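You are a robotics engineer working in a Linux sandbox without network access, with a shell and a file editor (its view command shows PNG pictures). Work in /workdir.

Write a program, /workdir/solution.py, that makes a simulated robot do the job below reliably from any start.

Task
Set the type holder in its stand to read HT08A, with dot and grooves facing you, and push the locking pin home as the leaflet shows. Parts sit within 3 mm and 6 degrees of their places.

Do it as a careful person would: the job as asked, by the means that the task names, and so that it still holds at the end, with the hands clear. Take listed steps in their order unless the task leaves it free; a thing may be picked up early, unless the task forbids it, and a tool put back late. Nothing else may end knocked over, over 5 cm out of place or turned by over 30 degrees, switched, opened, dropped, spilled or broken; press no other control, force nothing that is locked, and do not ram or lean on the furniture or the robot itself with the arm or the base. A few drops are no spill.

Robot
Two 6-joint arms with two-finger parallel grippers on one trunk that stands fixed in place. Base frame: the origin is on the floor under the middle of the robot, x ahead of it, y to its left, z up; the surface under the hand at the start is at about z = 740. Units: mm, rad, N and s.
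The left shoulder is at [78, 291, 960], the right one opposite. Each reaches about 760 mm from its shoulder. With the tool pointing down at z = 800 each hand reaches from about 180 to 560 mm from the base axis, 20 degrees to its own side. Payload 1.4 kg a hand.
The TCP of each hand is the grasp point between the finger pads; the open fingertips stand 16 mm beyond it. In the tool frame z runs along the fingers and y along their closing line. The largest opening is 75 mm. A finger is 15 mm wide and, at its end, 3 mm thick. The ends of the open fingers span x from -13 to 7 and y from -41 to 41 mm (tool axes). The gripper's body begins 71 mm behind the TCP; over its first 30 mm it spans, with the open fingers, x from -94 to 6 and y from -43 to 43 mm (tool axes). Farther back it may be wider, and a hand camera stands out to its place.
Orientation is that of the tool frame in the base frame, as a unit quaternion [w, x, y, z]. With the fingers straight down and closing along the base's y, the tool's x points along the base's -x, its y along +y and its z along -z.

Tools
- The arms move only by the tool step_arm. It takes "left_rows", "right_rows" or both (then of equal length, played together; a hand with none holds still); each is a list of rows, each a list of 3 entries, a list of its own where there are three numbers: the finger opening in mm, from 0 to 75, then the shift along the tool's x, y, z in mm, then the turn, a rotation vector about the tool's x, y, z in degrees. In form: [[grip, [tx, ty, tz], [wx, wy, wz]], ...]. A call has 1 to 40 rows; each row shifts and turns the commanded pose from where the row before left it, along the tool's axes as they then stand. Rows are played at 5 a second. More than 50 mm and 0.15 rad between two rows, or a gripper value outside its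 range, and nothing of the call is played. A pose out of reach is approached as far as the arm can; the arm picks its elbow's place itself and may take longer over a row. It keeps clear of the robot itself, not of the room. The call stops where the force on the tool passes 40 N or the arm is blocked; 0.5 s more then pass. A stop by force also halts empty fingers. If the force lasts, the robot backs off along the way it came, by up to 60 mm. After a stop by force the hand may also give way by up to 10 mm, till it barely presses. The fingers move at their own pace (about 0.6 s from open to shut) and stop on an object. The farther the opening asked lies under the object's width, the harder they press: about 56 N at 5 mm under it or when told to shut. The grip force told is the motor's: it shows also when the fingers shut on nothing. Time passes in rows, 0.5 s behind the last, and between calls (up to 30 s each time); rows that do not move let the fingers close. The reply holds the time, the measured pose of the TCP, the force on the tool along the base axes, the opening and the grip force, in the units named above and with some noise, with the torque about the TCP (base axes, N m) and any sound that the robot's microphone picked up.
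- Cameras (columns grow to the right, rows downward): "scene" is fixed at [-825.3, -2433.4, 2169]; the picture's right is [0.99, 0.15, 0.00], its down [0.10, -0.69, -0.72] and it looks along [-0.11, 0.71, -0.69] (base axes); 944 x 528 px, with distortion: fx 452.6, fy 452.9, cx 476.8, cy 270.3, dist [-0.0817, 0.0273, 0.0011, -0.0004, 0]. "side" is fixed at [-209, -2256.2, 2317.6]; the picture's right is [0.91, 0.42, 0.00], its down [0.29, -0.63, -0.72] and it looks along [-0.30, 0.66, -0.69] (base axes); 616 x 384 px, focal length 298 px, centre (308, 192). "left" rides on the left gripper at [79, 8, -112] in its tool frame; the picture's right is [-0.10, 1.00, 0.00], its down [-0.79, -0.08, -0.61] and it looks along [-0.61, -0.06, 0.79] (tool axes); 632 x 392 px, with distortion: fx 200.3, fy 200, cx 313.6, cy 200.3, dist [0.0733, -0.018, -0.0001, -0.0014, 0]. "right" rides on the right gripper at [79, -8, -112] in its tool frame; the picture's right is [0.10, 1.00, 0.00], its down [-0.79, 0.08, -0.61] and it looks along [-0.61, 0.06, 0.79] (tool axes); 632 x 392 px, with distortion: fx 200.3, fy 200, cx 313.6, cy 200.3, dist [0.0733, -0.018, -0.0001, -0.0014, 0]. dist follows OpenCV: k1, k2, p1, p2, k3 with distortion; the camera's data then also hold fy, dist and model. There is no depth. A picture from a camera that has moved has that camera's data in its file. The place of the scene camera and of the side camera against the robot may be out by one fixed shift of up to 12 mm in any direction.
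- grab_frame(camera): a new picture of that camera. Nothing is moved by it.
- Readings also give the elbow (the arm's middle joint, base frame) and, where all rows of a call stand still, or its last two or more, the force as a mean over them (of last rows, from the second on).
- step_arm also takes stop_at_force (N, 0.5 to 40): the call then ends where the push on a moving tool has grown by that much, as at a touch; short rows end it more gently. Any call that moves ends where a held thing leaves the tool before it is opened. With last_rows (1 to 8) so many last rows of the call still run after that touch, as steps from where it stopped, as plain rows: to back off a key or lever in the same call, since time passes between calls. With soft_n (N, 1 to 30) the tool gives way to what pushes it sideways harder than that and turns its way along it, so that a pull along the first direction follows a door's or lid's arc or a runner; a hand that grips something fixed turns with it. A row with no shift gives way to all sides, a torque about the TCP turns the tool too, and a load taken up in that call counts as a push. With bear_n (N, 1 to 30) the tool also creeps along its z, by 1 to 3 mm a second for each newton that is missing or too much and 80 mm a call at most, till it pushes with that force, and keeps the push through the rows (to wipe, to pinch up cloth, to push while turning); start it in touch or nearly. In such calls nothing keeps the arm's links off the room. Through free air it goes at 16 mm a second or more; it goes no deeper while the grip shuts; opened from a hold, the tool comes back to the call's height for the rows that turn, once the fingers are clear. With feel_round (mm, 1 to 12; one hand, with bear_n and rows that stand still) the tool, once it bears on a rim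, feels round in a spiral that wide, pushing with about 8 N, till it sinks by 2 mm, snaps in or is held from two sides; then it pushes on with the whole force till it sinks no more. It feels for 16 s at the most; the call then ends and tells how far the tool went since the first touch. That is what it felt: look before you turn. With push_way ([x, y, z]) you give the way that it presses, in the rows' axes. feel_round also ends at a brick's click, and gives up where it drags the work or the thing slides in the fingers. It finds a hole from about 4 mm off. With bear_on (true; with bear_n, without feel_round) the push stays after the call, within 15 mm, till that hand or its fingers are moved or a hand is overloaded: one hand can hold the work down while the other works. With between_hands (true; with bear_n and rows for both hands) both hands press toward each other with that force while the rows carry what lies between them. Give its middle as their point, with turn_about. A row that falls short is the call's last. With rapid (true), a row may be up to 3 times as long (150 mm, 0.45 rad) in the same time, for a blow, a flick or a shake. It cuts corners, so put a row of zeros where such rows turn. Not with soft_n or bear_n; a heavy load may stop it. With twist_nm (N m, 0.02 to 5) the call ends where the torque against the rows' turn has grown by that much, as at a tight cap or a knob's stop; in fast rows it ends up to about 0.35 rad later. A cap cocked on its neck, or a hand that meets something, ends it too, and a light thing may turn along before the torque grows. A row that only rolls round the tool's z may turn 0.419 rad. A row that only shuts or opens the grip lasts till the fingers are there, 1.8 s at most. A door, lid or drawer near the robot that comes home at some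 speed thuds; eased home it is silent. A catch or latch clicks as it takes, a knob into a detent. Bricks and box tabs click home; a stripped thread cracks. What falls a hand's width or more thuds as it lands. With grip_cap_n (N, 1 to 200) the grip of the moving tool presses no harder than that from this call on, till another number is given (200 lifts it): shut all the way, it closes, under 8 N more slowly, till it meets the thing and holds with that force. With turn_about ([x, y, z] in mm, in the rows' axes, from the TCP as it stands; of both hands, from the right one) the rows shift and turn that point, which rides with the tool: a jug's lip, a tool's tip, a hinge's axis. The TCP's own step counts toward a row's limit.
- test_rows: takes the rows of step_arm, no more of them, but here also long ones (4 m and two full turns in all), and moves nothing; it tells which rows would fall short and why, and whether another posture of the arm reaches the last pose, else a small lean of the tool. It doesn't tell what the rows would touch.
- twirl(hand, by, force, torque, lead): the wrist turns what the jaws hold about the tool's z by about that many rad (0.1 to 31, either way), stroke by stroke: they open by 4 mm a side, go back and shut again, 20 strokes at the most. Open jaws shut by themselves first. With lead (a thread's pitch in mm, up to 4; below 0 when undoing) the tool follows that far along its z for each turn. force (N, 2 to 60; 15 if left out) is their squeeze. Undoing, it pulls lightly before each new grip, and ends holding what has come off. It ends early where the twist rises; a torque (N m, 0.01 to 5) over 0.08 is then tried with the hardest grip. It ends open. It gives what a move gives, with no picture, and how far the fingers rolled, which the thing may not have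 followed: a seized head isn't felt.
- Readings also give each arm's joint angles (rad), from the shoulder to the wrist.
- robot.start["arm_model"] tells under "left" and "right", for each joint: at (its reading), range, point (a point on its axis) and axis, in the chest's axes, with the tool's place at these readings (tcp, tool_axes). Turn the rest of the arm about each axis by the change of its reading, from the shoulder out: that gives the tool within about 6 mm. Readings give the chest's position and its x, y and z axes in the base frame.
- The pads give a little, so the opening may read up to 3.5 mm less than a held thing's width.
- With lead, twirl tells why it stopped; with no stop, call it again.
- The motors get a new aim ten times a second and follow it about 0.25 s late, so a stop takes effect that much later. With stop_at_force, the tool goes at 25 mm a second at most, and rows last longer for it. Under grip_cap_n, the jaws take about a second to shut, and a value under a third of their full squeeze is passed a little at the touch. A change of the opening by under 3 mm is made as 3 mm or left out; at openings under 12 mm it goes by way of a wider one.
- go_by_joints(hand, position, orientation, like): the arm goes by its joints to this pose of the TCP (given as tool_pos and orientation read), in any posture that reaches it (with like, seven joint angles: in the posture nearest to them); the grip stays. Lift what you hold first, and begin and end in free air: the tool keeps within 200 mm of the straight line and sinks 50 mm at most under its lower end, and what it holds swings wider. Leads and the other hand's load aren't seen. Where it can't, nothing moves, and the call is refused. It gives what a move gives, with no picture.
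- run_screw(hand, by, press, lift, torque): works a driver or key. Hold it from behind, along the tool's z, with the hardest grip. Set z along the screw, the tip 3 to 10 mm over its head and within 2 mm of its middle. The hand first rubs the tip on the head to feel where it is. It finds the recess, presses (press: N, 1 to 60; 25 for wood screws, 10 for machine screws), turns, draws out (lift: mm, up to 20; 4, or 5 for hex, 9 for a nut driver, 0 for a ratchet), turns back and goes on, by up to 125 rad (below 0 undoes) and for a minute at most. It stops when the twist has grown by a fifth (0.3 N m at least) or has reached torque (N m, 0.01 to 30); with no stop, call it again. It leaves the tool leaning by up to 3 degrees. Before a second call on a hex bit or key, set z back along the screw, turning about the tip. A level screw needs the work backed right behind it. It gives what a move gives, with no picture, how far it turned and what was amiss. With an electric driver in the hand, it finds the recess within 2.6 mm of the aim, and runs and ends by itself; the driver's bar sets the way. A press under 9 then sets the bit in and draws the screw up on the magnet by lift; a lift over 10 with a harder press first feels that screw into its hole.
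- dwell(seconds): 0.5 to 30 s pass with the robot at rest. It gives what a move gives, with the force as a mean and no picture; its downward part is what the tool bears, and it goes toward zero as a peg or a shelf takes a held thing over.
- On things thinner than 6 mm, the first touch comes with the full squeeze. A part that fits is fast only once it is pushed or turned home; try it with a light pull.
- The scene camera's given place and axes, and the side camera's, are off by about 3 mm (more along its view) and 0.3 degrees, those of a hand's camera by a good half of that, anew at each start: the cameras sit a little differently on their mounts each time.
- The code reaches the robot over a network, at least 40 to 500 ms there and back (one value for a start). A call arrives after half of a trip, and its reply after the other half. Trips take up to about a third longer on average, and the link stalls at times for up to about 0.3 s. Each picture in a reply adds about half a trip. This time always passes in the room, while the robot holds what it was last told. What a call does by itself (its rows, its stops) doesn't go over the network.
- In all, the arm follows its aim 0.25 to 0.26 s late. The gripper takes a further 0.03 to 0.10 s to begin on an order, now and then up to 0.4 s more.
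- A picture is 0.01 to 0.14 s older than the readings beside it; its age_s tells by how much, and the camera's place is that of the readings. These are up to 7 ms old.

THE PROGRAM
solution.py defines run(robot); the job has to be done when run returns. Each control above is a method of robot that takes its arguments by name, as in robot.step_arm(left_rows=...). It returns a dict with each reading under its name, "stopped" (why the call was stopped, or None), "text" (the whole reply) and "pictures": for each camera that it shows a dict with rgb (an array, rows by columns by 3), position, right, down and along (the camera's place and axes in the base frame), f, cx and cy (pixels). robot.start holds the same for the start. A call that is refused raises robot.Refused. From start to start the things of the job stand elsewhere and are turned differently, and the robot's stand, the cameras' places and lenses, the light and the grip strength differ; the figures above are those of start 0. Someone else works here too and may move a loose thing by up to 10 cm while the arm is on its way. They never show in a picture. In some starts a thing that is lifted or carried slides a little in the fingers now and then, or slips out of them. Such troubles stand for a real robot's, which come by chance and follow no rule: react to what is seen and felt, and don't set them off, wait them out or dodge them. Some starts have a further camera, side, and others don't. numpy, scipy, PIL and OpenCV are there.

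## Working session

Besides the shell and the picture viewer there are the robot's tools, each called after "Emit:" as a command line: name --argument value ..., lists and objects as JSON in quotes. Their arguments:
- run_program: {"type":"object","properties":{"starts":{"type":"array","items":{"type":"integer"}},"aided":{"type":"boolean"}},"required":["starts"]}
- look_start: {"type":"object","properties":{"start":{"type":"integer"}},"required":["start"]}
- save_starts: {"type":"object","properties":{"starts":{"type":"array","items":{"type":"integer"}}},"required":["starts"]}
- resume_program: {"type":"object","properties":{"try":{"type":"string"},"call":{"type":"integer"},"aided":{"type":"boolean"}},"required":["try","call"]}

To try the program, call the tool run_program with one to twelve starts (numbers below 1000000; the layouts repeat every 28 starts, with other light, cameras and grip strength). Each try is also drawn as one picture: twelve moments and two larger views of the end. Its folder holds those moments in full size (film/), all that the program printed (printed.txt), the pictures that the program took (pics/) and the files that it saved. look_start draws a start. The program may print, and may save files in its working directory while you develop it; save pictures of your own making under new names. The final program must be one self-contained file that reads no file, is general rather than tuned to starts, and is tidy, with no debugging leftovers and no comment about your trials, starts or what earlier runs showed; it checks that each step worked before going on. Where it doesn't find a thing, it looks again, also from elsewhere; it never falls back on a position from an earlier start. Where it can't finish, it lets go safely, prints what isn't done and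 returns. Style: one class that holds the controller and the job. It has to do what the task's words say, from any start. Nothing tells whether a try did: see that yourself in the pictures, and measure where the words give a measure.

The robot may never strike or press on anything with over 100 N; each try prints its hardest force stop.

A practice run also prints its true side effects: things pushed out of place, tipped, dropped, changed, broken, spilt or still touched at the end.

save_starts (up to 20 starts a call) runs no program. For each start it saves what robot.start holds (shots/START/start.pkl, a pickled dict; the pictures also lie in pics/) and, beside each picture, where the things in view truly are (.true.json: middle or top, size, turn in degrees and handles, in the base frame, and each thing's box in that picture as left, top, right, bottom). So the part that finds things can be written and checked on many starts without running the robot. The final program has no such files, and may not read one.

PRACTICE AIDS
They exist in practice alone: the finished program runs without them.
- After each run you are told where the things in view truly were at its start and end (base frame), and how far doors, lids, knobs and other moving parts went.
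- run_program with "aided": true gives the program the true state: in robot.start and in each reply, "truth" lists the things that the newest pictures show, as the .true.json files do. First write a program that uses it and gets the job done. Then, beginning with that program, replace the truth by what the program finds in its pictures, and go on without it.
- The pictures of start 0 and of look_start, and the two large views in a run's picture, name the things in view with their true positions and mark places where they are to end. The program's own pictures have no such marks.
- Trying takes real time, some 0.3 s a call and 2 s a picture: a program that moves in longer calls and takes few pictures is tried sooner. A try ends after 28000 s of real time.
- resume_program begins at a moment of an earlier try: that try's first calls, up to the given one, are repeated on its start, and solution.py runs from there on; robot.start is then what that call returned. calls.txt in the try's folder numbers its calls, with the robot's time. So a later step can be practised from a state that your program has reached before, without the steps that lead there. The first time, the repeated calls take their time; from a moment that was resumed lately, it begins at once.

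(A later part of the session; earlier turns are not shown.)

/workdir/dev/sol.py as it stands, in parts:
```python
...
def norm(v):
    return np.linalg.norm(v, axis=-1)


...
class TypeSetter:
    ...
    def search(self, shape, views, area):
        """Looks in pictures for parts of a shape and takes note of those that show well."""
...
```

```bash
cd /workdir && cat src/m_ctrl.py; sed -n 240,256p runs/100_start69/calls.txt | cut -c1-200; ls runs/100_start69/pics | sed -n 1,400p | grep -E '^2(4|5)' | grep png
```

```text
# ---------------------------------------------------------------- the robot and its job

ORDER = ("holder", *WORD, "pin")
PROBES = np.array([(3.5, 0), (2, 3), (2, -3), (7, 0)])  # mm down and aside
ROUND_SHAFT = np.array([(-20.0, 0, 0), (-60, 0, -15), (-60, 0, 18)])  # where the pin's shaft may be if it has slipped
SWINGS = np.array([rz(way) @ rx(-4) @ rz(-way) for way in (0, *range(0, 361, 30), 0)] + [np.eye(4)])
STIFFNESS = np.array([300, 380, 340, 23, 27, 20.0])  # N m / rad
FRICTION = np.radians([0.06, 0.28, 0.14, 0.38, 0.40, 0.42])
BACKLASH = np.radians(0.1)
NUDGES = np.radians(0.7) * hadamard(8)[:, 1:7]  # small moves that leave each joint's play on a known side
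CRUISE = 825.0  # the lowest point of a hand and its load in travel
PARKED = {"left": (leaning(290, 335, 950), leaning(350, 335, 1080, 0, 30)),  # aside, and well out of the way
          "right": (leaning(310, -370, 950), leaning(350, -370, 1080, 0, 30))}
OUTLOOKS = leaning(0, 0, 0, *lattice(range(-180, 180, 20), range(-45, 31, 15), (-25, 0, 25)).T)
SPOKES = rz(np.arange(0, 360, 15))[:, :3, 0]
SIGHTS = unit([(0, 0, 1), (0, -0.4, 1), (0.7, -0.2, 1), (-0.7, -0.2, 1)])  # in a camera's frame
SURVEY = {"left": [(260, 290, 900, -10, 0, -30), (360, 320, 900, -80, -5, -15), (520, 290, 890, -100, -15, 10),
                   (540, 180, 900, -120, -5, 30), (350, 100, 910, -130, -30, 20), (490, 40, 890, -130, 10, 5),
                   (230, 70, 930, 0, 15, 20), (510, 30, 900, 70, -25, -25), (470, 340, 890, 80, 20, 10),
                   (280, 220, 900, 110, -25, 15), (270, 260, 950, 80, 5, -35)],
          "right": [(350, -200, 900, -90, -30, 15), (230, -10, 950, -20, 20, 25), (440, -220, 890, -80, 25, -5),
                    (420, 60, 900, -40, -25, 10), (280, -90, 900, 100, -25, -5), (520, 30, 900, 120, -20, -25),
                    (430, -210, 890, 100, 35, 5), (540, -130, 920, 130, 0, -30), (240, -210, 960, 90, 30, -5)]}


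class Trouble(Exception):
    """A step that did not work."""


def other_hand(hand):
    return HANDS[hand == "left"]


class TypeSetter:
    """Drives both arms and does the job."""

    def __init__(self, robot):
        self.robot = robot
        self.reply = robot.start
        self.things, self.fixed, self.parts, self.last_seen = [], [], {}, {}
        self.misses, self.failures, self.shifted, self.rested, self.surveys = [], [], [], [], []
        self.stand = self.area = self.room = self.table = None
        self.arms = {hand: arm_geometry(robot.start["arm_model"][hand]) for hand in HANDS}
        for hand, arm in self.arms.items():
            picture = robot.start["pictures"][hand]
            tool = robot.start["arm_model"][hand]
            arm.aim = axes_frame(tool["tool_axes"], np.array(tool["tcp"]) + SHOULDER_Z * EZ)
            arm.mount = inv(arm.aim) @ camera_pose(picture)
            arm.lens = lens_of(picture)
            arm.q = arm.goal = solve_joints(arm, arm.aim)[0]
            arm.errors, arm.lag, arm.slack, arm.trim = USUAL_ERRORS, np.zeros(6), np.zeros(6), np.zeros(6)
            arm.grip, arm.hue, arm.held, arm.masks, arm.stops, arm.astray = 75.0, None, None, {}, 0, False

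    # ------------------------------------------------------------ readings

    def note(self, reply):
        self.reply = reply
        for hand, arm in self.arms.items():
            q = solve_joints(arm, read_pose(reply, hand))[0]
            arm.q, arm.lag = q, np.clip(arm.lag + (q - arm.q) / BACKLASH, -1, 1)
            if arm.held:
                arm.held.pose = self.tool(hand) @ arm.held.grip
        return reply

    def frames(self, hand):
        """Where the links and the tool truly are."""
        arm = self.arms[hand]
        error = joint_error(arm, gravity_load(link_frames(arm, arm.q)), arm.lag)
        return base_error(arm) @ link_frames(arm, arm.q + error)

    def tool(self, hand):
        return self.frames(hand)[6]

    def motor_angles(self, hand, pose):
        """The joint readings at which the tool truly has this pose."""
        arm = self.arms[hand]
        q = solve_joints(arm, inv(base_error(arm)) @ pose)[0]
        return q - joint_error(arm, gravity_load(link_frames(arm, q)), arm.lag)

    def opening(self, hand):
        return self.reply[hand + "_width"]

    def holding(self, thing):
        return next((hand for hand in HANDS if self.arms[hand].held is thing), None)

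    def clear_pixels(self, hand, view):
        """Where the robot itself is not in a camera's picture."""
        arm, other, width = self.arms[hand], other_hand(hand), round(self.opening(hand))
        if width not in arm.masks:
            arm.masks[width] = own_hand_mask(arm.lens, true_mount(arm), width)
        return 1 - (arm.masks[width] | other_arm_mask(view, self.frames(other), self.opening(other)))

    def look(self, hand):
        arm = self.arms[hand]
        picture = self.robot.grab_frame(camera=hand)["pictures"][hand]
        q = solve_joints(arm, camera_pose(picture) @ inv(arm.mount))[0]
        view = Record(hand=hand, rgb=picture["rgb"], lens=arm.lens, q=q, lag=arm.lag, scatter=np.zeros(6),
                      load=gravity_load(link_frames(arm, q)), voxels=None, tinted=None)
        place_view(arm, view)
        view.clear = self.clear_pixels(hand, view)
        add_colours(view)
        add_edges(view)
        if arm.hue is not None:
            mark_table(view, arm.hue)
        view.reckoned = view.pose
        if self.table:
            align(view, self.table)
        return view

    # ------------------------------------------------------------ room to move

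    def others(self, *apart):
        """The known things but these and those in the hands."""
        return [thing for thing in self.things if not self.holding(thing) and thing not in apart]

    def distance(self, P, apart=()):
        """How far points are from the table, the trunk and all that stands on the table."""
        d = P[..., 2] - TALLEST if self.room is None else room_distance(self.room, P)
        near = P[..., 0] < 230
        d[near] = np.minimum(d[near], box_distance(P[near], TRUNK))
        low = P[..., 2] < TALLEST + 50
        P, gap = P[low], d[low]
        for thing in self.others(*apart):
            near = np.sum((P - thing.pose[:3, 3]) ** 2, axis=1) < (thing.shape.radius + 30) ** 2
            gap[near] = np.minimum(gap[near], box_distance(apply(inv(thing.pose), P[near]), thing.shape.boxes))
        d[low] = gap
        return d

    def body(self, hand, poses, opening, load):
        """Points of the hand, its load and the forearm at each tool pose, and the room to allow round each."""
        points, room = hand_points(round(self.opening(hand) if opening is None else opening))
        if load is not None:
            points, room = np.vstack([points, load]), np.r_[room, np.zeros(len(load))]
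        beads, radii = arm_beads(link_frames(self.arms[hand], solve_joints(self.arms[hand], poses)[0]))
        return np.concatenate([apply(poses, points), beads[:, 5:]], axis=1), np.r_[room, radii[5:]]

    def clearance(self, hand, poses, opening=None, load=None, apart=()):
        """The room that an arm has at each tool pose; load holds points that ride in the tool."""
        bodies = (self.body(hand, some, opening, load) for some in np.array_split(poses, len(poses) // 200 + 1))
        arm = self.arms[hand]
        read = tool_pose(arm, solve_joints(arm, inv(base_error(arm)) @ poses)[0] - arm.errors[:6])
        guard = np.min(box_distance(apply(read, GUARD_BALLS[:, :3]), TRUNK[:1]) - GUARD_BALLS[:, 3], axis=1)
        return np.minimum(np.concatenate([np.min(self.distance(P, apart) - room, axis=1) for P, room in bodies]), guard)

    def arm_gap(self, hand, poses, parked=False):
        """The room between the arms with one of them at each tool pose, and the other as it is or parked."""
        other = other_hand(hand)
        P, room = self.body(hand, np.asarray(poses), None, self.load(hand))
        some = (np.arange(len(room)) % 5 == 0) | (room > 10)
        P, frames = P[:, some], self.frames(other)
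        if parked:
            frames = link_frames(self.arms[other], solve_joints(self.arms[other], PARKED[other][0])[0])
        centres, sizes = arm_beads(frames)
        gap = np.minimum(box_distance(apply(inv(frames[6]), P), HAND_OUTLINE),
                         np.min(norm(P[:, :, None] - centres) - sizes, axis=2) - 20)
        held = self.arms[other].held
        if held:
            gap = np.minimum(gap, box_distance(apply(inv(frames[6] @ held.grip), P), held.shape.boxes))
        return np.min(gap - room[some], axis=1) - 10

    def freedom(self, hand, poses):
        return np.minimum(self.clearance(hand, poses, load=self.load(hand)), self.arm_gap(hand, poses))

    def load(self, hand):
        held = self.arms[hand].held
        return None if held is None else apply(held.grip, held.shape.skin)

    def joint_line(self, hand, A, B, stride=32.0):
        """Tool poses from A to B with all joints moving evenly."""
        arm = self.arms[hand]
        a, b = solve_joints(arm, np.array([A, B]))[0]
        poses = tool_pose(arm, np.linspace(a, b, 21))
        pace = max(norm(np.diff(poses[:, :3, 3], axis=0)).max() / stride,
                   angle_between(poses[1:], poses[:-1]).max() / (stride * 0.19))
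        return list(tool_pose(arm, np.linspace(a, b, int(20 * pace) + 2)[1:]))

    def route(self, hand, goal):
        """Stops on a free way to the goal, or None."""
        start = self.tool(hand)
        ends = np.array([start, goal])
        least = np.minimum(self.freedom(hand, ends) - 1.5, 15)
        tried = {}

        def free(A, B):
            key = A.tobytes() + B.tobytes()
            if key not in tried:
                poses = np.array(self.joint_line(hand, A, B, 14.0))
                gone = norm(poses[:, None, :3, 3] - ends[:, :3, 3])
                need = np.minimum((least + 0.15 * gone).min(axis=1), 15)
                tried[key] = np.all(self.freedom(hand, poses) >= need)
            return tried[key]

        def above(M):
            inward = unit((self.arms[hand].links[0] - M[:3, 3]) * [1, 1, 0])
            poses = [moved(M, up * EZ + back * inward) for up in (35, 70, 110, 160) for back in (0, 45, -45)]
            return [M] + [pose for pose in poses if solve_joints(self.arms[hand], pose)[1] > 0.05]

        side = 1 if hand == "left" else -1
        hubs = [[]] + [[leaning(x, side * y, 960, -20 * side, 15)] for x, y in ((380, 220), (330, 330), (400, 80))]
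        ways = [[start, A, *hub, B, goal] for hub in hubs for A in above(start) for B in above(goal)]
        ways.sort(key=lambda way: norm(np.diff(np.array(way)[:, :3, 3], axis=0)).sum() + 200 * len(way))
        for way in ways:
            if free(*way[:2]) and free(*way[-2:]) and all(free(A, B) for A, B in zip(way[1:-2], way[2:-1])):
                return way
        return None

    # ------------------------------------------------------------ motion

    def rows(self, hand, aims):
        """The rows that take the arm's aim through these poses, and where they leave it."""
        arm, rows = self.arms[hand], []
        end = arm.aim
        for aim in aims:
            count = int(max(norm(aim[:3, 3] - end[:3, 3]) / 45, angle_between(aim, end) / 8)) + 1
            for pose in between(end, aim, count):
                step = inv(end) @ pose
                move, turn = step[:3, 3].round(1), np.degrees(rotation_vector(step)).round(1)
                rows.append([float(arm.grip), move.tolist(), turn.tolist()])
                end = end @ frame(rotation(np.radians(turn)), move)
        return rows, end

    def play(self, hand, aims):
        rows, self.arms[hand].aim = self.rows(hand, aims)
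        for first in range(0, len(rows), 40):
            self.check_arrival(hand, self.robot.step_arm(**{hand + "_rows": rows[first:first + 40]}))

    def check_arrival(self, hand, reply):
        """Takes note of a move's end. If it fell short, the robot's aim is known only roughly from then on."""
        arm, stopped = self.arms[hand], self.note(reply)["stopped"]
        if stopped or "out of reach" in reply["text"]:
            arm.astray = True
            arm.aim = tool_pose(arm, arm.q if stopped else arm.q + arm.slack + self.give(hand, arm.q))
            arm.slack, arm.trim, arm.stops = arm.slack * (not stopped), np.zeros(6), arm.stops + bool(stopped)
            raise Trouble(f"the {hand} arm stopped short: {stopped or 'out of reach'}")

    def renew_aim(self, hand):
        """In free air: makes the robot's aim the one kept here again, if they may have come apart."""
        arm, joints = self.arms[hand], self.reply[hand + "_joint angles"]
        place, turn = arm.aim[:3, 3].tolist(), np.roll(Rotation.from_matrix(arm.aim[:3, :3]).as_quat(), 1).tolist()
        if arm.astray:
            with suppress(self.robot.Refused):
                reply = self.robot.go_by_joints(hand=hand, position=place, orientation=turn, like=joints)
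                self.check_arrival(hand, reply)
                arm.astray = False

    def give(self, hand, q, force=np.zeros(3), at=np.zeros(3)):
        """How far the joints give under the load and a force that a point of the tool is to exert."""
        arm = self.arms[hand]
        frames, weight = link_frames(arm, q), arm.held.shape.weight if arm.held else 0.0
        return (force @ jacobian(frames, apply(frames[6], at))[:3]
                + weight * jacobian(frames, apply(frames[6], 15 * EZ))[2]) / 1000 / STIFFNESS

    def follow(self, hand, poses, force=np.zeros(3), at=np.zeros(3), hold=2):
        """Moves through poses, with leads for friction, the load and a force (one, or one per pose) at a tool point."""
        arm, aims = self.arms[hand], []
        for pose, push in zip(poses, np.broadcast_to(force, (len(poses), 3))):
            goal, margin = solve_joints(arm, pose)
            if margin < -0.3:
                raise Trouble(f"a place is out of the {hand} arm's reach")
            arm.slack, arm.goal = np.clip(arm.slack + 2 * (goal - arm.goal), -FRICTION, FRICTION), goal
            q = self.motor_angles(hand, pose)
            led = q + arm.slack + arm.trim + self.give(hand, q, push, at)
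            aims.append(tool_pose(arm, np.clip(led, np.minimum(arm.ends[:, 0], q), np.maximum(arm.ends[:, 1], q))))
        self.play(hand, aims + aims[-1:] * hold)

    def straight(self, hand, pose, stride=12.0, **options):
        start = self.tool(hand)
        count = int(max(norm(pose[:3, 3] - start[:3, 3]), angle_between(start, pose) / 0.3) / stride) + 1
        self.follow(hand, between(start, pose, count), **options)

    def settle(self, hand, pose, within=0.9):
        arm = self.arms[hand]
        for _ in range(5):
            tool = self.tool(hand)
            if norm(tool[:3, 3] - pose[:3, 3]) < within and angle_between(tool, pose) < 0.6 * within:
                break
            short = self.motor_angles(hand, pose) - arm.q
            arm.slack = np.clip(arm.slack + 1.5 * short, -FRICTION, FRICTION)
            arm.trim = np.clip(arm.trim + 0.5 * short, -0.03, 0.03)
            self.follow(hand, [pose], hold=1)

    def touch_down(self, hand, tool, way, depths, short):
        """Goes to one depth after another under a pose until the hand stays so far short; gives whether it did."""
        for depth in depths:
            self.straight(hand, moved(tool, -depth * way), 2)
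            if (self.tool(hand)[:3, 3] - tool[:3, 3]) @ way > short - depth:
                return True
        return False

    def relax(self, hand):
        """Stops pushing on what the hand touches."""
        self.follow(hand, [self.tool(hand)])

    def travel(self, hand, goal):
        """Goes by a free way, if there is one."""
        way = self.route(hand, goal) if self.arm_gap(hand, [goal])[0] > 0 else None
        if not way:
            return False
        poses = [pose for A, B in zip(way, way[1:]) if A is way[0] or not np.allclose(A, B)
                 for pose in self.joint_line(hand, A, B)]
        if self.arm_gap(hand, poses).min() < 50:
            aims = [tool_pose(self.arms[hand], self.motor_angles(hand, pose)) for pose in poses]
            if "would meet" in self.robot.test_rows(**{hand + "_rows": self.rows(hand, aims)[0][:40]})["text"]:
                return False
        self.renew_aim(hand)
        self.follow(hand, poses, hold=3)
        self.renew_aim(hand)
        return True

    def give_way(self, hand, poses):
        """Takes the other arm away if it is near these poses."""
        if self.arm_gap(hand, poses).min() < 30:
            self.park(other_hand(hand), self.arm_gap(hand, poses, True).min() < 20)

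    def move(self, hand, goal, further=()):
        self.give_way(hand, [goal, *further])
        for far in (False, True, None):
            if self.travel(hand, goal):
                return
            if far is not None:
                self.park(other_hand(hand), far)
        raise Trouble(f"no free way for the {hand} arm")

    def park(self, hand, far=False):
        place = PARKED[hand][int(far)]
        if norm(self.tool(hand)[:3, 3] - place[:3, 3]) > 30 and not self.travel(hand, place):
            raise Trouble(f"no free way back for the {hand} arm")

    def raised(self, hand, tool, way=EZ):
        """The tool's pose drawn up to the height of travel, or as near to it as the arm reaches."""
        lowest = self.body(hand, tool[None], None, self.load(hand))[0][..., 2].min()
        poses = moved(tool, np.outer(np.linspace(0, max(CRUISE - lowest, 10) / way[2], 12), way))
        return poses[np.flatnonzero(np.r_[solve_joints(self.arms[hand], poses[1:])[1] < 0.03, True])[0]]

    def rise(self, hand):
        """Goes up clear; a load that lies under the trunk's rim is also drawn forward."""
        tool, way = self.tool(hand), way_up(self.tool(hand))
        if self.arms[hand].held:
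            x, _, z = apply(tool, self.load(hand)).T
            way = unit(EZ + EX * np.clip(np.max((TRUNK[0, 1, 0] + 8 - x) / np.maximum(TRUNK[0, 0, 2] - z, 20)), 0, 1))
        high = self.raised(hand, tool, way)
        self.follow(hand, [twisted(tool, twist_between(tool, high) * share) for share in np.linspace(0.2, 1, 9) ** 2])

    def set_grip(self, hand, opening):
        self.arms[hand].grip = opening
        self.play(hand, [self.arms[hand].aim])
240 566.4 s grab_frame
241 576.6 s step_arm
242 577.0 s grab_frame
243 579.3 s step_arm
244 579.7 s grab_frame
245 582.4 s step_arm
246 584.2 s step_arm
247 585.5 s step_arm
248 588.6 s step_arm
249 589.9 s step_arm
250 593.0 s step_arm
251 594.4 s step_arm
252 595.5 s go_by_joints
253 600.9 s step_arm
254 601.3 s grab_frame
255 604.6 s step_arm
256 604.9 s grab_frame
241_left.png
243_left.png
246_left.png
248_left.png
256_left.png
259_right.png
```

View /workdir/runs/100_start69/film.png

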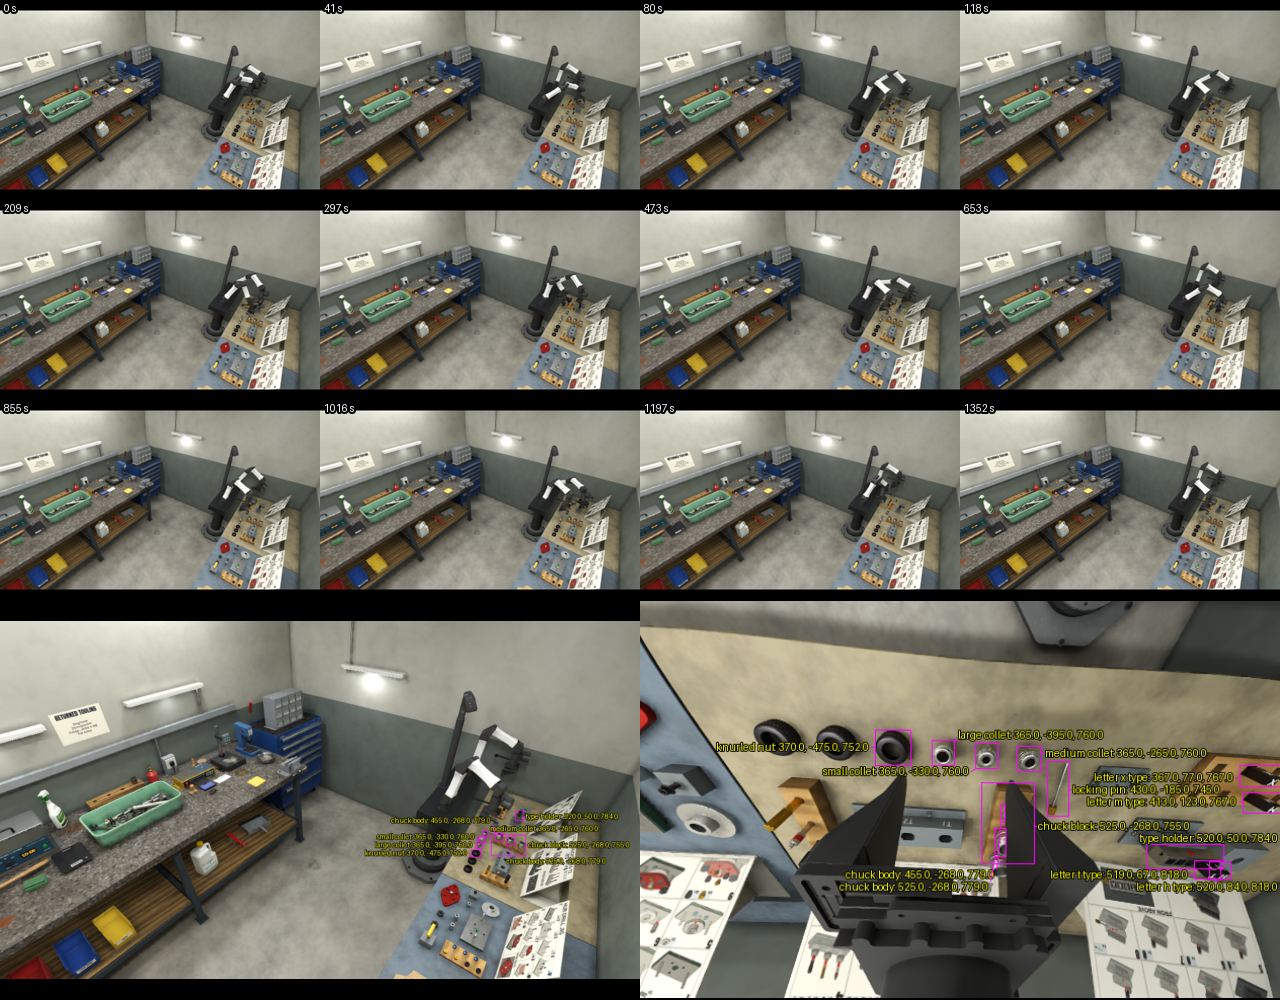

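```bash
cd /workdir && cat > /tmp/a.py <<'E'
import glob,re,numpy as np
for d in sorted(glob.glob('runs/*/log.txt')):
    L=open(d).read().split('\n')
    for i,l in enumerate(L):
        if 'PLAY' in l and 'left the tool' in l:
            p=np.array(re.search(r'PLAY \[([^\]]*)\]',l).group(1).split(),float); row=re.search(r'row (\d+)',l).group(1)
            pl=[x for x in L[:i] if ' plan ' in x][-1]; name=pl.split()[3]
            prev=L[i-1].split(']',1)[1].split()[0]
            f=next((x for x in L[i:] if re.search(r'find %s \['%name,x)),None)
            q=np.array(re.search(r'find \S+ \[([^\]]*)\]',f).group(1).split(),float) if f else None
            print(d[5:-8],name,p.round(),'row',row,prev,None if q is None else (q.round(),round(np.linalg.norm(q[:2]-p[:2]))))
E
python3 /tmp/a.py; cat src/e_room.py | sed -n 1,299p
```

```text
053_start14 holder [555. 278. 900.] row 9 place (array([547., 275., 805.]), 8)
053_start14 8 [573. 181. 886.] row 8 place (array([564., 152., 746.]), 30)
060_start14 holder [460.  44. 902.] row 8 place (array([510., 147., 806.]), 114)
060_start7 holder [461.  75. 876.] row 11 place (array([432.,  59., 778.]), 33)
061_start14 pin [264. -68. 792.] row 4 place (array([262., -44., 746.]), 24)
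061_start7 pin [478. 364. 783.] row 7 place (array([473., 370., 746.]), 8)
061_start7 pin [470. 363. 851.] row 11 place (array([482., 384., 746.]), 24)
062_start9 T [346. 316. 800.] row 4 place (array([335., 319., 760.]), 11)
064_start5 pin [477. -63. 856.] row 10 place (array([474., -66., 746.]), 4)
064_start7 H [573. 177. 888.] row 8 place (array([486., 315., 760.]), 163)
065_start7 pin [387. -36. 849.] row 6 place (array([385., -23., 746.]), 13)
067_start10 0 [ 417. -140.  871.] row 9 place (array([ 425., -177.,  746.]), 38)
067_start10 0 [ 429. -188.  850.] row 9 place (array([ 411., -162.,  746.]), 31)
067_start10 A [477. 333. 781.] row 6 place (array([499., 368., 746.]), 41)
067_start10 pin [ 484. -108.  849.] row 6 place (array([493., -93., 746.]), 18)
067_start13 T [457.  35. 880.] row 7 place (array([464.,  65., 746.]), 31)
067_start7 H [454. 383. 849.] row 8 place (array([482., 388., 746.]), 28)
067_start7 H [379. 382. 846.] row 20 place (array([360., 380., 747.]), 19)
067_start7 0 [342. 123. 881.] row 6 place (array([346., 121., 761.]), 4)
067_start7 A [504. 298. 883.] row 9 place (array([517., 328., 746.]), 32)
067_start7 A [470. 384. 847.] row 6 place (array([478., 377., 746.]), 11)
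067_start7 A [491. 386. 849.] row 5 place (array([483., 396., 746.]), 13)
071_start20 holder [382. 163. 863.] row 7 place (array([365., 157., 772.]), 18)
071_start20 T [470. -77. 867.] row 6 place (array([476., -54., 761.]), 23)
072_start24 0 [269.  50. 871.] row 10 place (array([256.,  49., 746.]), 13)
078_start13 pin [ 472. -184.  849.] row 10 place (array([ 466., -184.,  746.]), 5)
079_start26 0 [373. 318. 795.] row 8 place (array([356., 323., 761.]), 17)
079_start26 0 [374. 319. 873.] row 10 place (array([357., 331., 746.]), 21)
079_start26 0 [429. 335. 843.] row 18 place (array([528., 122., 746.]), 236)
081_start21 pin [215. 146. 849.] row 5 place (array([167., 173., 746.]), 55)
086_start36 0 [601. 189. 826.] row 8 place (array([608., 186., 761.]), 8)
089_start38 holder [419.  54. 848.] row 8 grip (array([415.,  58., 789.]), 6)
089_start38 holder [285. 306. 838.] row 6 place (array([316., 313., 752.]), 32)
089_start41 A [500.   1. 910.] row 6 place (array([390., 258., 747.]), 280)
089_start41 A [320. 348. 869.] row 23 place (array([401., 342., 747.]), 81)
090_start42 0 [ 479. -125.  877.] row 7 place (array([ 482., -126.,  761.]), 3)
090_start45 holder [520. 115. 898.] row 8 place (array([469., 149., 758.]), 62)
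090_start45 holder [475. 167. 863.] row 9 place (array([462., 148., 758.]), 22)
090_start45 A [452. 135. 858.] row 8 place (array([442., 156., 754.]), 23)
091_start48 0 [375. 350. 816.] row 5 place (array([355., 361., 760.]), 23)
095_start56 A [441.  21. 873.] row 9 down (array([465.,  15., 746.]), 24)
095_start56 pin [ 437. -163.  851.] row 7 down (array([ 441., -158.,  747.]), 7)
099_start62 0 [382. -51. 862.] row 8 down (array([386., -52., 761.]), 4)
100_start68 H [343. -53. 874.] row 9 down (array([337., -63., 761.]), 12)
100_start68 8 [ 495. -101.  868.] row 34 down (array([ 460., -100.,  747.]), 35)
100_start69 T [532. 328. 879.] row 7 down (array([526., 340., 761.]), 14)
100_start69 0 [290.  20. 861.] row 11 down None


# ---------------------------------------------------------------- what stands on the table

TALLEST = 835.0
LEAFLET_SLOPE = 1.8
CELL = 4.0
CORNER = np.array([140.0, -360.0, TABLE + 2])
GRID = (145, 215, 21)
VOXELS = (CORNER + CELL * lattice(*map(np.arange, GRID))).astype(np.float32)
COLUMNS = VOXELS.reshape(GRID + (3,))[:, :, 0, :2]


def voxel_pixels(view):
    """The voxels that a view sees from near enough, and the number of the pixel of each."""
    if view.voxels is None:
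        pose = view.pose.astype(np.float32)
        near = np.flatnonzero(norm(VOXELS - pose[:3, 3]) < 520)
        u, v = np.round(project(Record(lens=view.lens, pose=pose), VOXELS[near])).astype(np.int32).T
        inside = (u >= 0) & (u < view.lens.size[0]) & (v >= 0) & (v < view.lens.size[1])
        near, pixels = near[inside].astype(np.int32), (v * view.lens.size[0] + u)[inside]
        shown = view.clear.ravel()[pixels] > 0
        view.voxels = near[shown], pixels[shown]
    return view.voxels


def vote(views, known=(), screens=()):
    """For each kind of pixel, in how many views each voxel lies on it and isn't behind one of the screens."""
    votes = np.zeros((8, len(VOXELS)), np.uint8)
    for view in views:
        voxels, pixels = voxel_pixels(view)
        shown = silhouette(view, screens).ravel()[pixels] == 0
        shown[~shown] = ~hidden(view, VOXELS[voxels[~shown]], screens)
        kinds = np.where(silhouette(view, known, 2) & (view.kinds != BARE), KNOWN, view.kinds)
        votes[kinds.ravel()[pixels[shown]], voxels[shown]] += 1
    return votes.reshape((8,) + GRID).astype(np.float32)


def at_voxels(volume, P, order=0):
    index = np.moveaxis((P - CORNER) / CELL, -1, 0)
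    return ndimage.map_coordinates(volume, index, order=order, mode="nearest")


def hull(votes):
    """The share of the views that don't see through each voxel, and the table's extent."""
    seen = votes.sum(axis=0)
    through = votes[BARE] + votes[WOOD] * (VOXELS[:, 2].reshape(GRID) > TABLE + 18) + 0.3 * votes[KNOWN]
    solid = 1 - through / (seen - 0.7 * votes[KNOWN] + 1e-3)
    bare = erode((votes[BARE][..., 0] > 0.5 * seen[..., 0]) | (votes[WOOD][..., 4] > 0.5 * seen[..., 4]), 3)
    labels = ndimage.label(bare)[0]
    bare = np.pad(labels == np.bincount(labels[labels > 0], minlength=2).argmax(), 20)
    closed = ndimage.distance_transform_edt(ndimage.distance_transform_edt(~bare) < 14) > 12
    extent = ndimage.binary_fill_holes(closed)[20:-20, 20:-20]
    count = np.cumsum(extent, axis=1)
    return solid, extent | (count > 0) & (count < count[:, -1:]) & (COLUMNS[..., 0] < 400)  # the front rim is straight


def inside_things(things, margin):
    inside = np.zeros(len(VOXELS), bool)
    for thing in things:
        near = np.flatnonzero(norm(VOXELS - thing.pose[:3, 3].astype(np.float32)) < thing.shape.radius + margin)
        inside[near] |= box_distance(apply(inv(thing.pose), VOXELS[near]), thing.shape.boxes) < margin
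    return inside.reshape(GRID)


def map_room(views, things, stand):
    """What is in the way besides the known things: low clutter, the leaflets and the wall."""
    solid, extent = hull(vote(views, things))
    filled = (solid > 0.83) | inside_things(things, 0)
    layers = np.argmax(np.pad(np.cumsum(np.where(filled, 1, -1.5), axis=2), ((0, 0), (0, 0), (1, 0))), axis=2)
    x, y = COLUMNS[..., 0], COLUMNS[..., 1]
    free = extent & (layers < 3)
    wall = np.median(np.max(y * free, axis=1)[free.any(axis=1)])
    front = np.median(x[free.argmax(axis=0), 0][free.any(axis=0)])
    before_table = (np.cumsum(free, axis=0) == 0) & (x < front + 25)
    layers[before_table | (y > wall - 12) | inside_things(things, 6).any(axis=2)] = 0
    unseen_top, behind_stand = layers == GRID[2], x > stand.pose[0, 3] + 90
    leaflets = 3 + LEAFLET_SLOPE * np.cumsum(unseen_top & behind_stand, axis=0)
    least = np.where(behind_stand & (y > stand.pose[1, 3] - 240), 0, GRID[2] + 3)
    layers = np.where(unseen_top, np.maximum(leaflets, least), layers)
    return clear_room(Record(layers=layers, wall=wall, table=erode(extent & ~before_table, 3) > 0), ())


def clear_room(room, things):
    """Takes out of the map what has turned out to be these things."""
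    room.layers = ndimage.grey_opening(room.layers * ~inside_things(things, 8).any(axis=2), 2)
    distance = CELL * (ndimage.distance_transform_edt(np.arange(52) >= room.layers[..., None]) - 0.5)
    room.distance = distance.astype(np.float32)
    return room


def room_distance(room, P):
    """The table, being flat and at a known height, counts as 3 mm lower."""
    return np.minimum(at_voxels(room.distance, P, 1), np.minimum(P[..., 2] - TABLE + 3, room.wall - P[..., 1]))


# ---------------------------------------------------------------- searching for the parts

def edge_score(edges, poses, views, level, others=()):
    """How well the edges lie on those of the pictures at each pose."""
    poses, edges = poses.astype(np.float32), edges.astype(np.float32)
    total, count = np.zeros(len(poses)), np.zeros(len(poses))
    for view in views:
        near = np.flatnonzero(np.all(np.abs(project(view, poses[:, :3, 3]) / view.lens.size - 0.5) < 0.6, axis=1)
                              & (norm(poses[:, :3, 3] - view.pose[:3, 3]) < 450))
        if len(near):
            seen = inv(view.pose).astype(np.float32) @ poses[near]
            uv = to_pixels(view.lens, apply(seen, edges[:, 0]))
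            along = doubled(to_pixels(view.lens, apply(seen, edges[:, 0] + edges[:, 1])) - uv)
            shown = facing(edges, -np.einsum("nji,nj->ni", seen[:, :3, :3], seen[:, :3, 3])) * lookup(view.clear, uv)
            if others:
                shown *= ~hidden(view, apply(poses[near], edges[:, 0]), others)
            total[near] += np.sum(np.sum(sample(view.fields[level], uv) * along, axis=2) * shown, axis=1)
            count[near] += shown.sum(axis=1)
    return total / (count + 0.4 * len(edges))


def distinct(poses, scores, count, reach, gap):
    """The best poses that differ by gap at the points in reach."""
    order = np.argsort(-scores)[:200 * count]
    marks, kept = apply(poses[order], reach).reshape(len(order), -1), []
    open_ = np.ones(len(order), bool)
    while open_.any() and len(kept) < count:
        kept.append(open_.argmax())
        open_ &= norm(marks - marks[kept[-1]]) > gap
    return poses[order[kept]]


def climb(edges, poses, views, rounds, turning=(1, 1, 1), tries=40, others=()):
    """Shakes each pose towards a better score, by (mm, degrees, blur level) a round."""
    random = np.random.default_rng(0)
    for move, degrees, level in rounds:
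        x = random.normal(size=(len(poses), tries, 6)) * np.r_[[move] * 3, np.radians(degrees) * np.array(turning)]
        x[:, 0] = 0
        shaken = np.repeat(poses[:, None], tries, axis=1)
        shaken[..., :3, 3] += x[..., :3]
        shaken[..., :3, :3] = (Rotation.from_rotvec(x[..., 3:].reshape(-1, 3)).as_matrix()
                               .reshape(x.shape[:2] + (3, 3)) @ shaken[..., :3, :3])
        scores = edge_score(edges, shaken.reshape(-1, 4, 4), views, level, others).reshape(-1, tries)
        poses = shaken[np.arange(len(poses)), scores.argmax(axis=1)]
    return poses, scores.max(axis=1)


def pointing(step, lowest=0, highest=90):
    """Frames whose x axes cover a band of the sphere, with their y axes level."""
    return np.concatenate([rz(np.linspace(0, 360, max(1, round(360 * np.cos(np.radians(up)) / step)), endpoint=False))
                           @ ry(-up) for up in np.arange(lowest, highest + 1, step)])


def views_of(views, point, reach=450):
    return [view for view in views
            if norm(view.pose[:3, 3] - point) < reach and lookup(view.clear, project(view, point[None]))[0]]


def sunk(thing, others):
    """How deep a thing's pose puts it into the table or into other things."""
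    P = apply(thing.pose, thing.shape.skin)
    return max([TABLE - P[:, 2].min()] + [-box_distance(apply(inv(o.pose), P), o.shape.boxes).min() for o in others])


def come_to_rest(thing, views, others):
    """Lays a part that is nearly flat on the table or on another thing exactly there; gives whether it is."""
    up = max(np.vstack([thing.pose[:3, :3].T, -thing.pose[:3, :3].T]), key=lambda axis: axis[2])
    pose = twisted(thing.pose, np.r_[0, 0, 0, np.cross(up, EZ)])
    lowest, steps = apply(pose, thing.shape.skin)[:, 2].min(), np.arange(7, -7, -0.25)
    plumb = np.r_[apply(pose, thing.shape.centre)[:2], lowest] + np.outer(steps, EZ)
    solid = plumb[:, 2] < TABLE
    for other in others:
        solid |= box_distance(apply(inv(other.pose), plumb), other.shape.boxes) < 0
    if up[2] < 0.96 or solid.argmax() == 0:
        return False
    flat = sighting(detailed(thing), shift(z=steps[solid.argmax()]) @ pose)
    refit(flat, views_of(views, pose[:3, 3]), RESTING, others=others, reaches=(3, 2, 1.5, 1.5))
    if flat.agreement < thing.agreement - 0.1:
        return False
    thing.pose = flat.pose
    return True


def best_fit(shape, poses, views, prior=LOOSE, others=()):
    fits = [refit(sighting(shape, pose), views_of(views, pose[:3, 3]), prior, others=others,
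                  reaches=(3, 2, 2, 1.5, 1.5)) for pose in poses]
    for thing in fits:
        thing.agreement -= 0.04 * max(sunk(thing, others) - 3.5, 0)
    return max(fits, key=lambda thing: (thing.agreement - 0.33) * np.sqrt(thing.samples), default=None)


def find_fixture(shape, views, solid, extent, turn, others=()):
    """Finds a thing that stands on the table, turned by up to so many degrees from facing the robot."""
    low, high = max(shape.boxes, key=lambda box: box[1, 2] * np.prod(box[1] - box[0]))
    inner = (low + high) / 2 + (high - low) * lattice((-0.35, 0, 0.35), (-0.3, 0.3), (-0.2, 0.25))
    places = shift(*COLUMNS[extent].T, TABLE) @ rz(-90)
    places = places[np.sum(at_voxels(solid * ~inside_things(others, 0), apply(places, inner)) < 0.6, axis=1) < 2]
    if not len(places):
        return None
    poses = (places[:, None] @ rz(np.arange(-turn, turn + 1, 5))).reshape(-1, 4, 4)
    poses = distinct(poses, edge_score(shape.edges[::6], poses, views, 1), 8, np.zeros((1, 3)), 10)
    poses, scores = climb(shape.edges[::2], poses, views, [(1.5, 2, 1), (1, 1, 0), (0.5, 0.5, 0)], (0, 0, 1))
    return best_fit(shape, poses[np.argsort(-scores)[:3]], views, spread(3, (0.2, 0.2, 5)), others)


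def line_field(views, where):
    """For each voxel a matrix T, such that d T d tells how well the views show an edge along d."""
    field, count = np.zeros((len(VOXELS), 3, 3), np.float32), np.full(len(VOXELS), 1, np.float32)
    for view in views:
        voxels = voxel_pixels(view)[0]
        voxels = voxels[where.ravel()[voxels]]
        uv = project(view, VOXELS[voxels])
        J = np.stack([project(view, VOXELS[voxels] + d) - uv for d in np.eye(3)], axis=2)
        J /= norm(J.reshape(-1, 6))[:, None, None] / np.sqrt(2) + 1e-6
        c, s = sample(view.fields[1], uv).T
        field[voxels] += np.swapaxes(J, 1, 2) @ np.moveaxis([[c, s], [s, -c]], 2, 0) @ J
        count[voxels] += 1
    return field.reshape(-1, 9) / count[:, None]


def voxel_steps(P):
    return np.round(P / CELL).astype(int) @ [GRID[1] * GRID[2], GRID[2], 1]


def red_dot(pose, views, others):
    """Evidence that the holder's dot is where this pose has it; below 0 if it is seen not to be."""
    dot, evidence = apply(pose, lattice((-2, 2), [-13.5], (-13, -9))), 0.0
    for view in views:
        toward = view.pose[:3, 3] - dot[0]
        weight = np.clip(-2 * unit(toward) @ pose[:3, 1] - 0.3, 0, 1) * in_sight(view, dot, others).all()
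        warm = sample(view.hue[..., 0], project(view, np.vstack([dot, dot + 14 * pose[:3, 0], dot - 14 * pose[:3, 0]])))
        evidence += weight * (norm(toward) < 450) * np.clip(4 * (warm[:4].mean() - np.median(warm[4:])) - 0.8, -0.5, 1)
    return evidence


def turn_to_dot(holder, views, others):
    poses = [holder.pose, holder.pose @ rz(180)]
    evidence = [red_dot(pose, views, others) for pose in poses]
    holder.pose, holder.sure = poses[np.argmax(evidence)], abs(evidence[0] - evidence[1]) > 0.45
    return holder


def find_holder(views, solid, extent, others):
    solid = np.clip((solid - 0.5) / 0.3, 0, 1) * ~inside_things(others, 1) * extent[..., None]
    core = ndimage.uniform_filter(solid, 5)
    field = line_field(views, ndimage.maximum_filter(core, 9) > 0.5)
    core = core.ravel()
    centres = np.flatnonzero((core > 0.55) & (VOXELS[:, 2] > TABLE + 11) & (VOXELS[:, 2] < TABLE + 68))
    rolls, rails = rx(np.arange(0, 90, 15)), lattice(np.linspace(-40, 40, 7), (-13.5, 13.5), (-13.5, 13.5))
    poses, merits = [np.zeros((0, 4, 4))], []
    for axis in pointing(7):
        d = axis[:3, 0]
        full = centres[(np.abs(VOXELS[centres, 2] - TABLE - 45) < 41 - 40 * d[2]) | (d[2] > 0.9)]
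        along = voxel_steps(np.outer((-34, -17, 17, 34), d))
        full = full[core.take(full[:, None] + along, mode="clip").min(axis=1) > 0.5]
        lines = field @ np.outer(d, d).ravel().astype(np.float32)
        merit = lines.take(full[:, None, None] + voxel_steps(apply(axis @ rolls, rails)), mode="clip").mean(axis=2)
        order = np.argsort(-merit.max(axis=1))
        best = order[np.unique(np.round(VOXELS[full[order], :2] / 24) @ [100, 1], return_index=True)[1]]
        poses.append(shift(*VOXELS[full[best]].T) @ axis @ rolls[merit[best].argmax(axis=1)])
        merits += list(merit[best].max(axis=1))
    if not merits:
        return []
    poses, merits = np.concatenate(poses), np.array(merits)
    cells = np.round(poses[:, :2, 3] / 60) @ [100, 1]
    poses = np.concatenate([distinct(poses[cells == cell], merits[cells == cell], 4, np.outer((-40, 40), EX), 16)
                            for cell in np.unique(cells) if merits[cells == cell].max() > 0.45 * merits.max()])
    prism = box_edges(-HEAD_HALF, HEAD_HALF, gap=13)
    poses, scores = climb(prism, poses, views, [(2, 4, 1), (1.5, 3, 1), (1, 2, 1), (1, 2, 0), (0.6, 1, 0)])
    poses = distinct(poses, scores, 20, np.outer((-40, 40), EX), 6)
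    poses = (poses[:, None] @ rx(np.arange(0, 360, 90)) @ shift(z=13.5)).reshape(-1, 4, 4)
    poses = poses[apply(poses, HOLDER.skin)[..., 2].min(axis=1) > TABLE - 9]
    poses = poses[np.argsort(-edge_score(HOLDER.edges, poses, views, 0))[:8]]
    poses, scores = climb(HOLDER.edges[::2], poses, views, [(1.5, 1.5, 0), (0.7, 0.7, 0)])
    holder = best_fit(HOLDER, poses[np.argsort(-scores)[:5]], views, others=others)
    holder.name = "holder"
    return [turn_to_dot(holder, views, others)]


def find_pin(views, votes, extent, others):
    brass = ndimage.gaussian_filter(votes[BRASS] / (votes.sum(axis=0) + 1), 0.7) * extent[..., None]
    brass[inside_things(others, 2)] = 0
    found = []
    for _ in range(3):
        if brass.max() < 0.12:
            break
        head = VOXELS[brass.argmax()]
        brass[(norm(VOXELS - head) < 25).reshape(GRID)] = 0
        poses = shift(*head) @ pointing(3, -90, 90) @ shift(-PIN_HEAD / 2)
        rod = edge((-84, 0, 0), (-1, 0, 0), EZ, -EZ, gap=5)
        poses = poses[apply(poses, rod[:1, 0])[:, 0, 2] > TABLE - 4]
        poses = distinct(poses, edge_score(rod, poses, views, 1), 3, rod[:1, 0], 12)
        poses, _ = climb(rod, poses, views, [(1.5, 1.5, 1), (1, 1, 1)])
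        for bore in (other.pose @ shift(*PIN_HOLE) for other in others if other.shape is HOLDER):
            out, *aside = apply(inv(bore), head)
            if 0 < out < PIN_SHAFT and norm(aside) < 10:
                poses = np.concatenate([poses, bore @ shift(np.maximum(out - PIN_HEAD / 2 + np.array([-4, 0, 4]), 0))])
        pin = best_fit(PIN, poses, views, others=others)
        if abs(pin.pose[2, 0]) > 0.95:  # standing: it is to be gripped from the robot's side
            pin.pose = pin.pose @ rx(np.degrees(np.arctan2(pin.pose[0, 1], -pin.pose[0, 2])))
        pin.name, pin.sure = "pin", True
        found.append(pin)
    return sorted(found, key=lambda thing: thing.agreement)[-1:]
```

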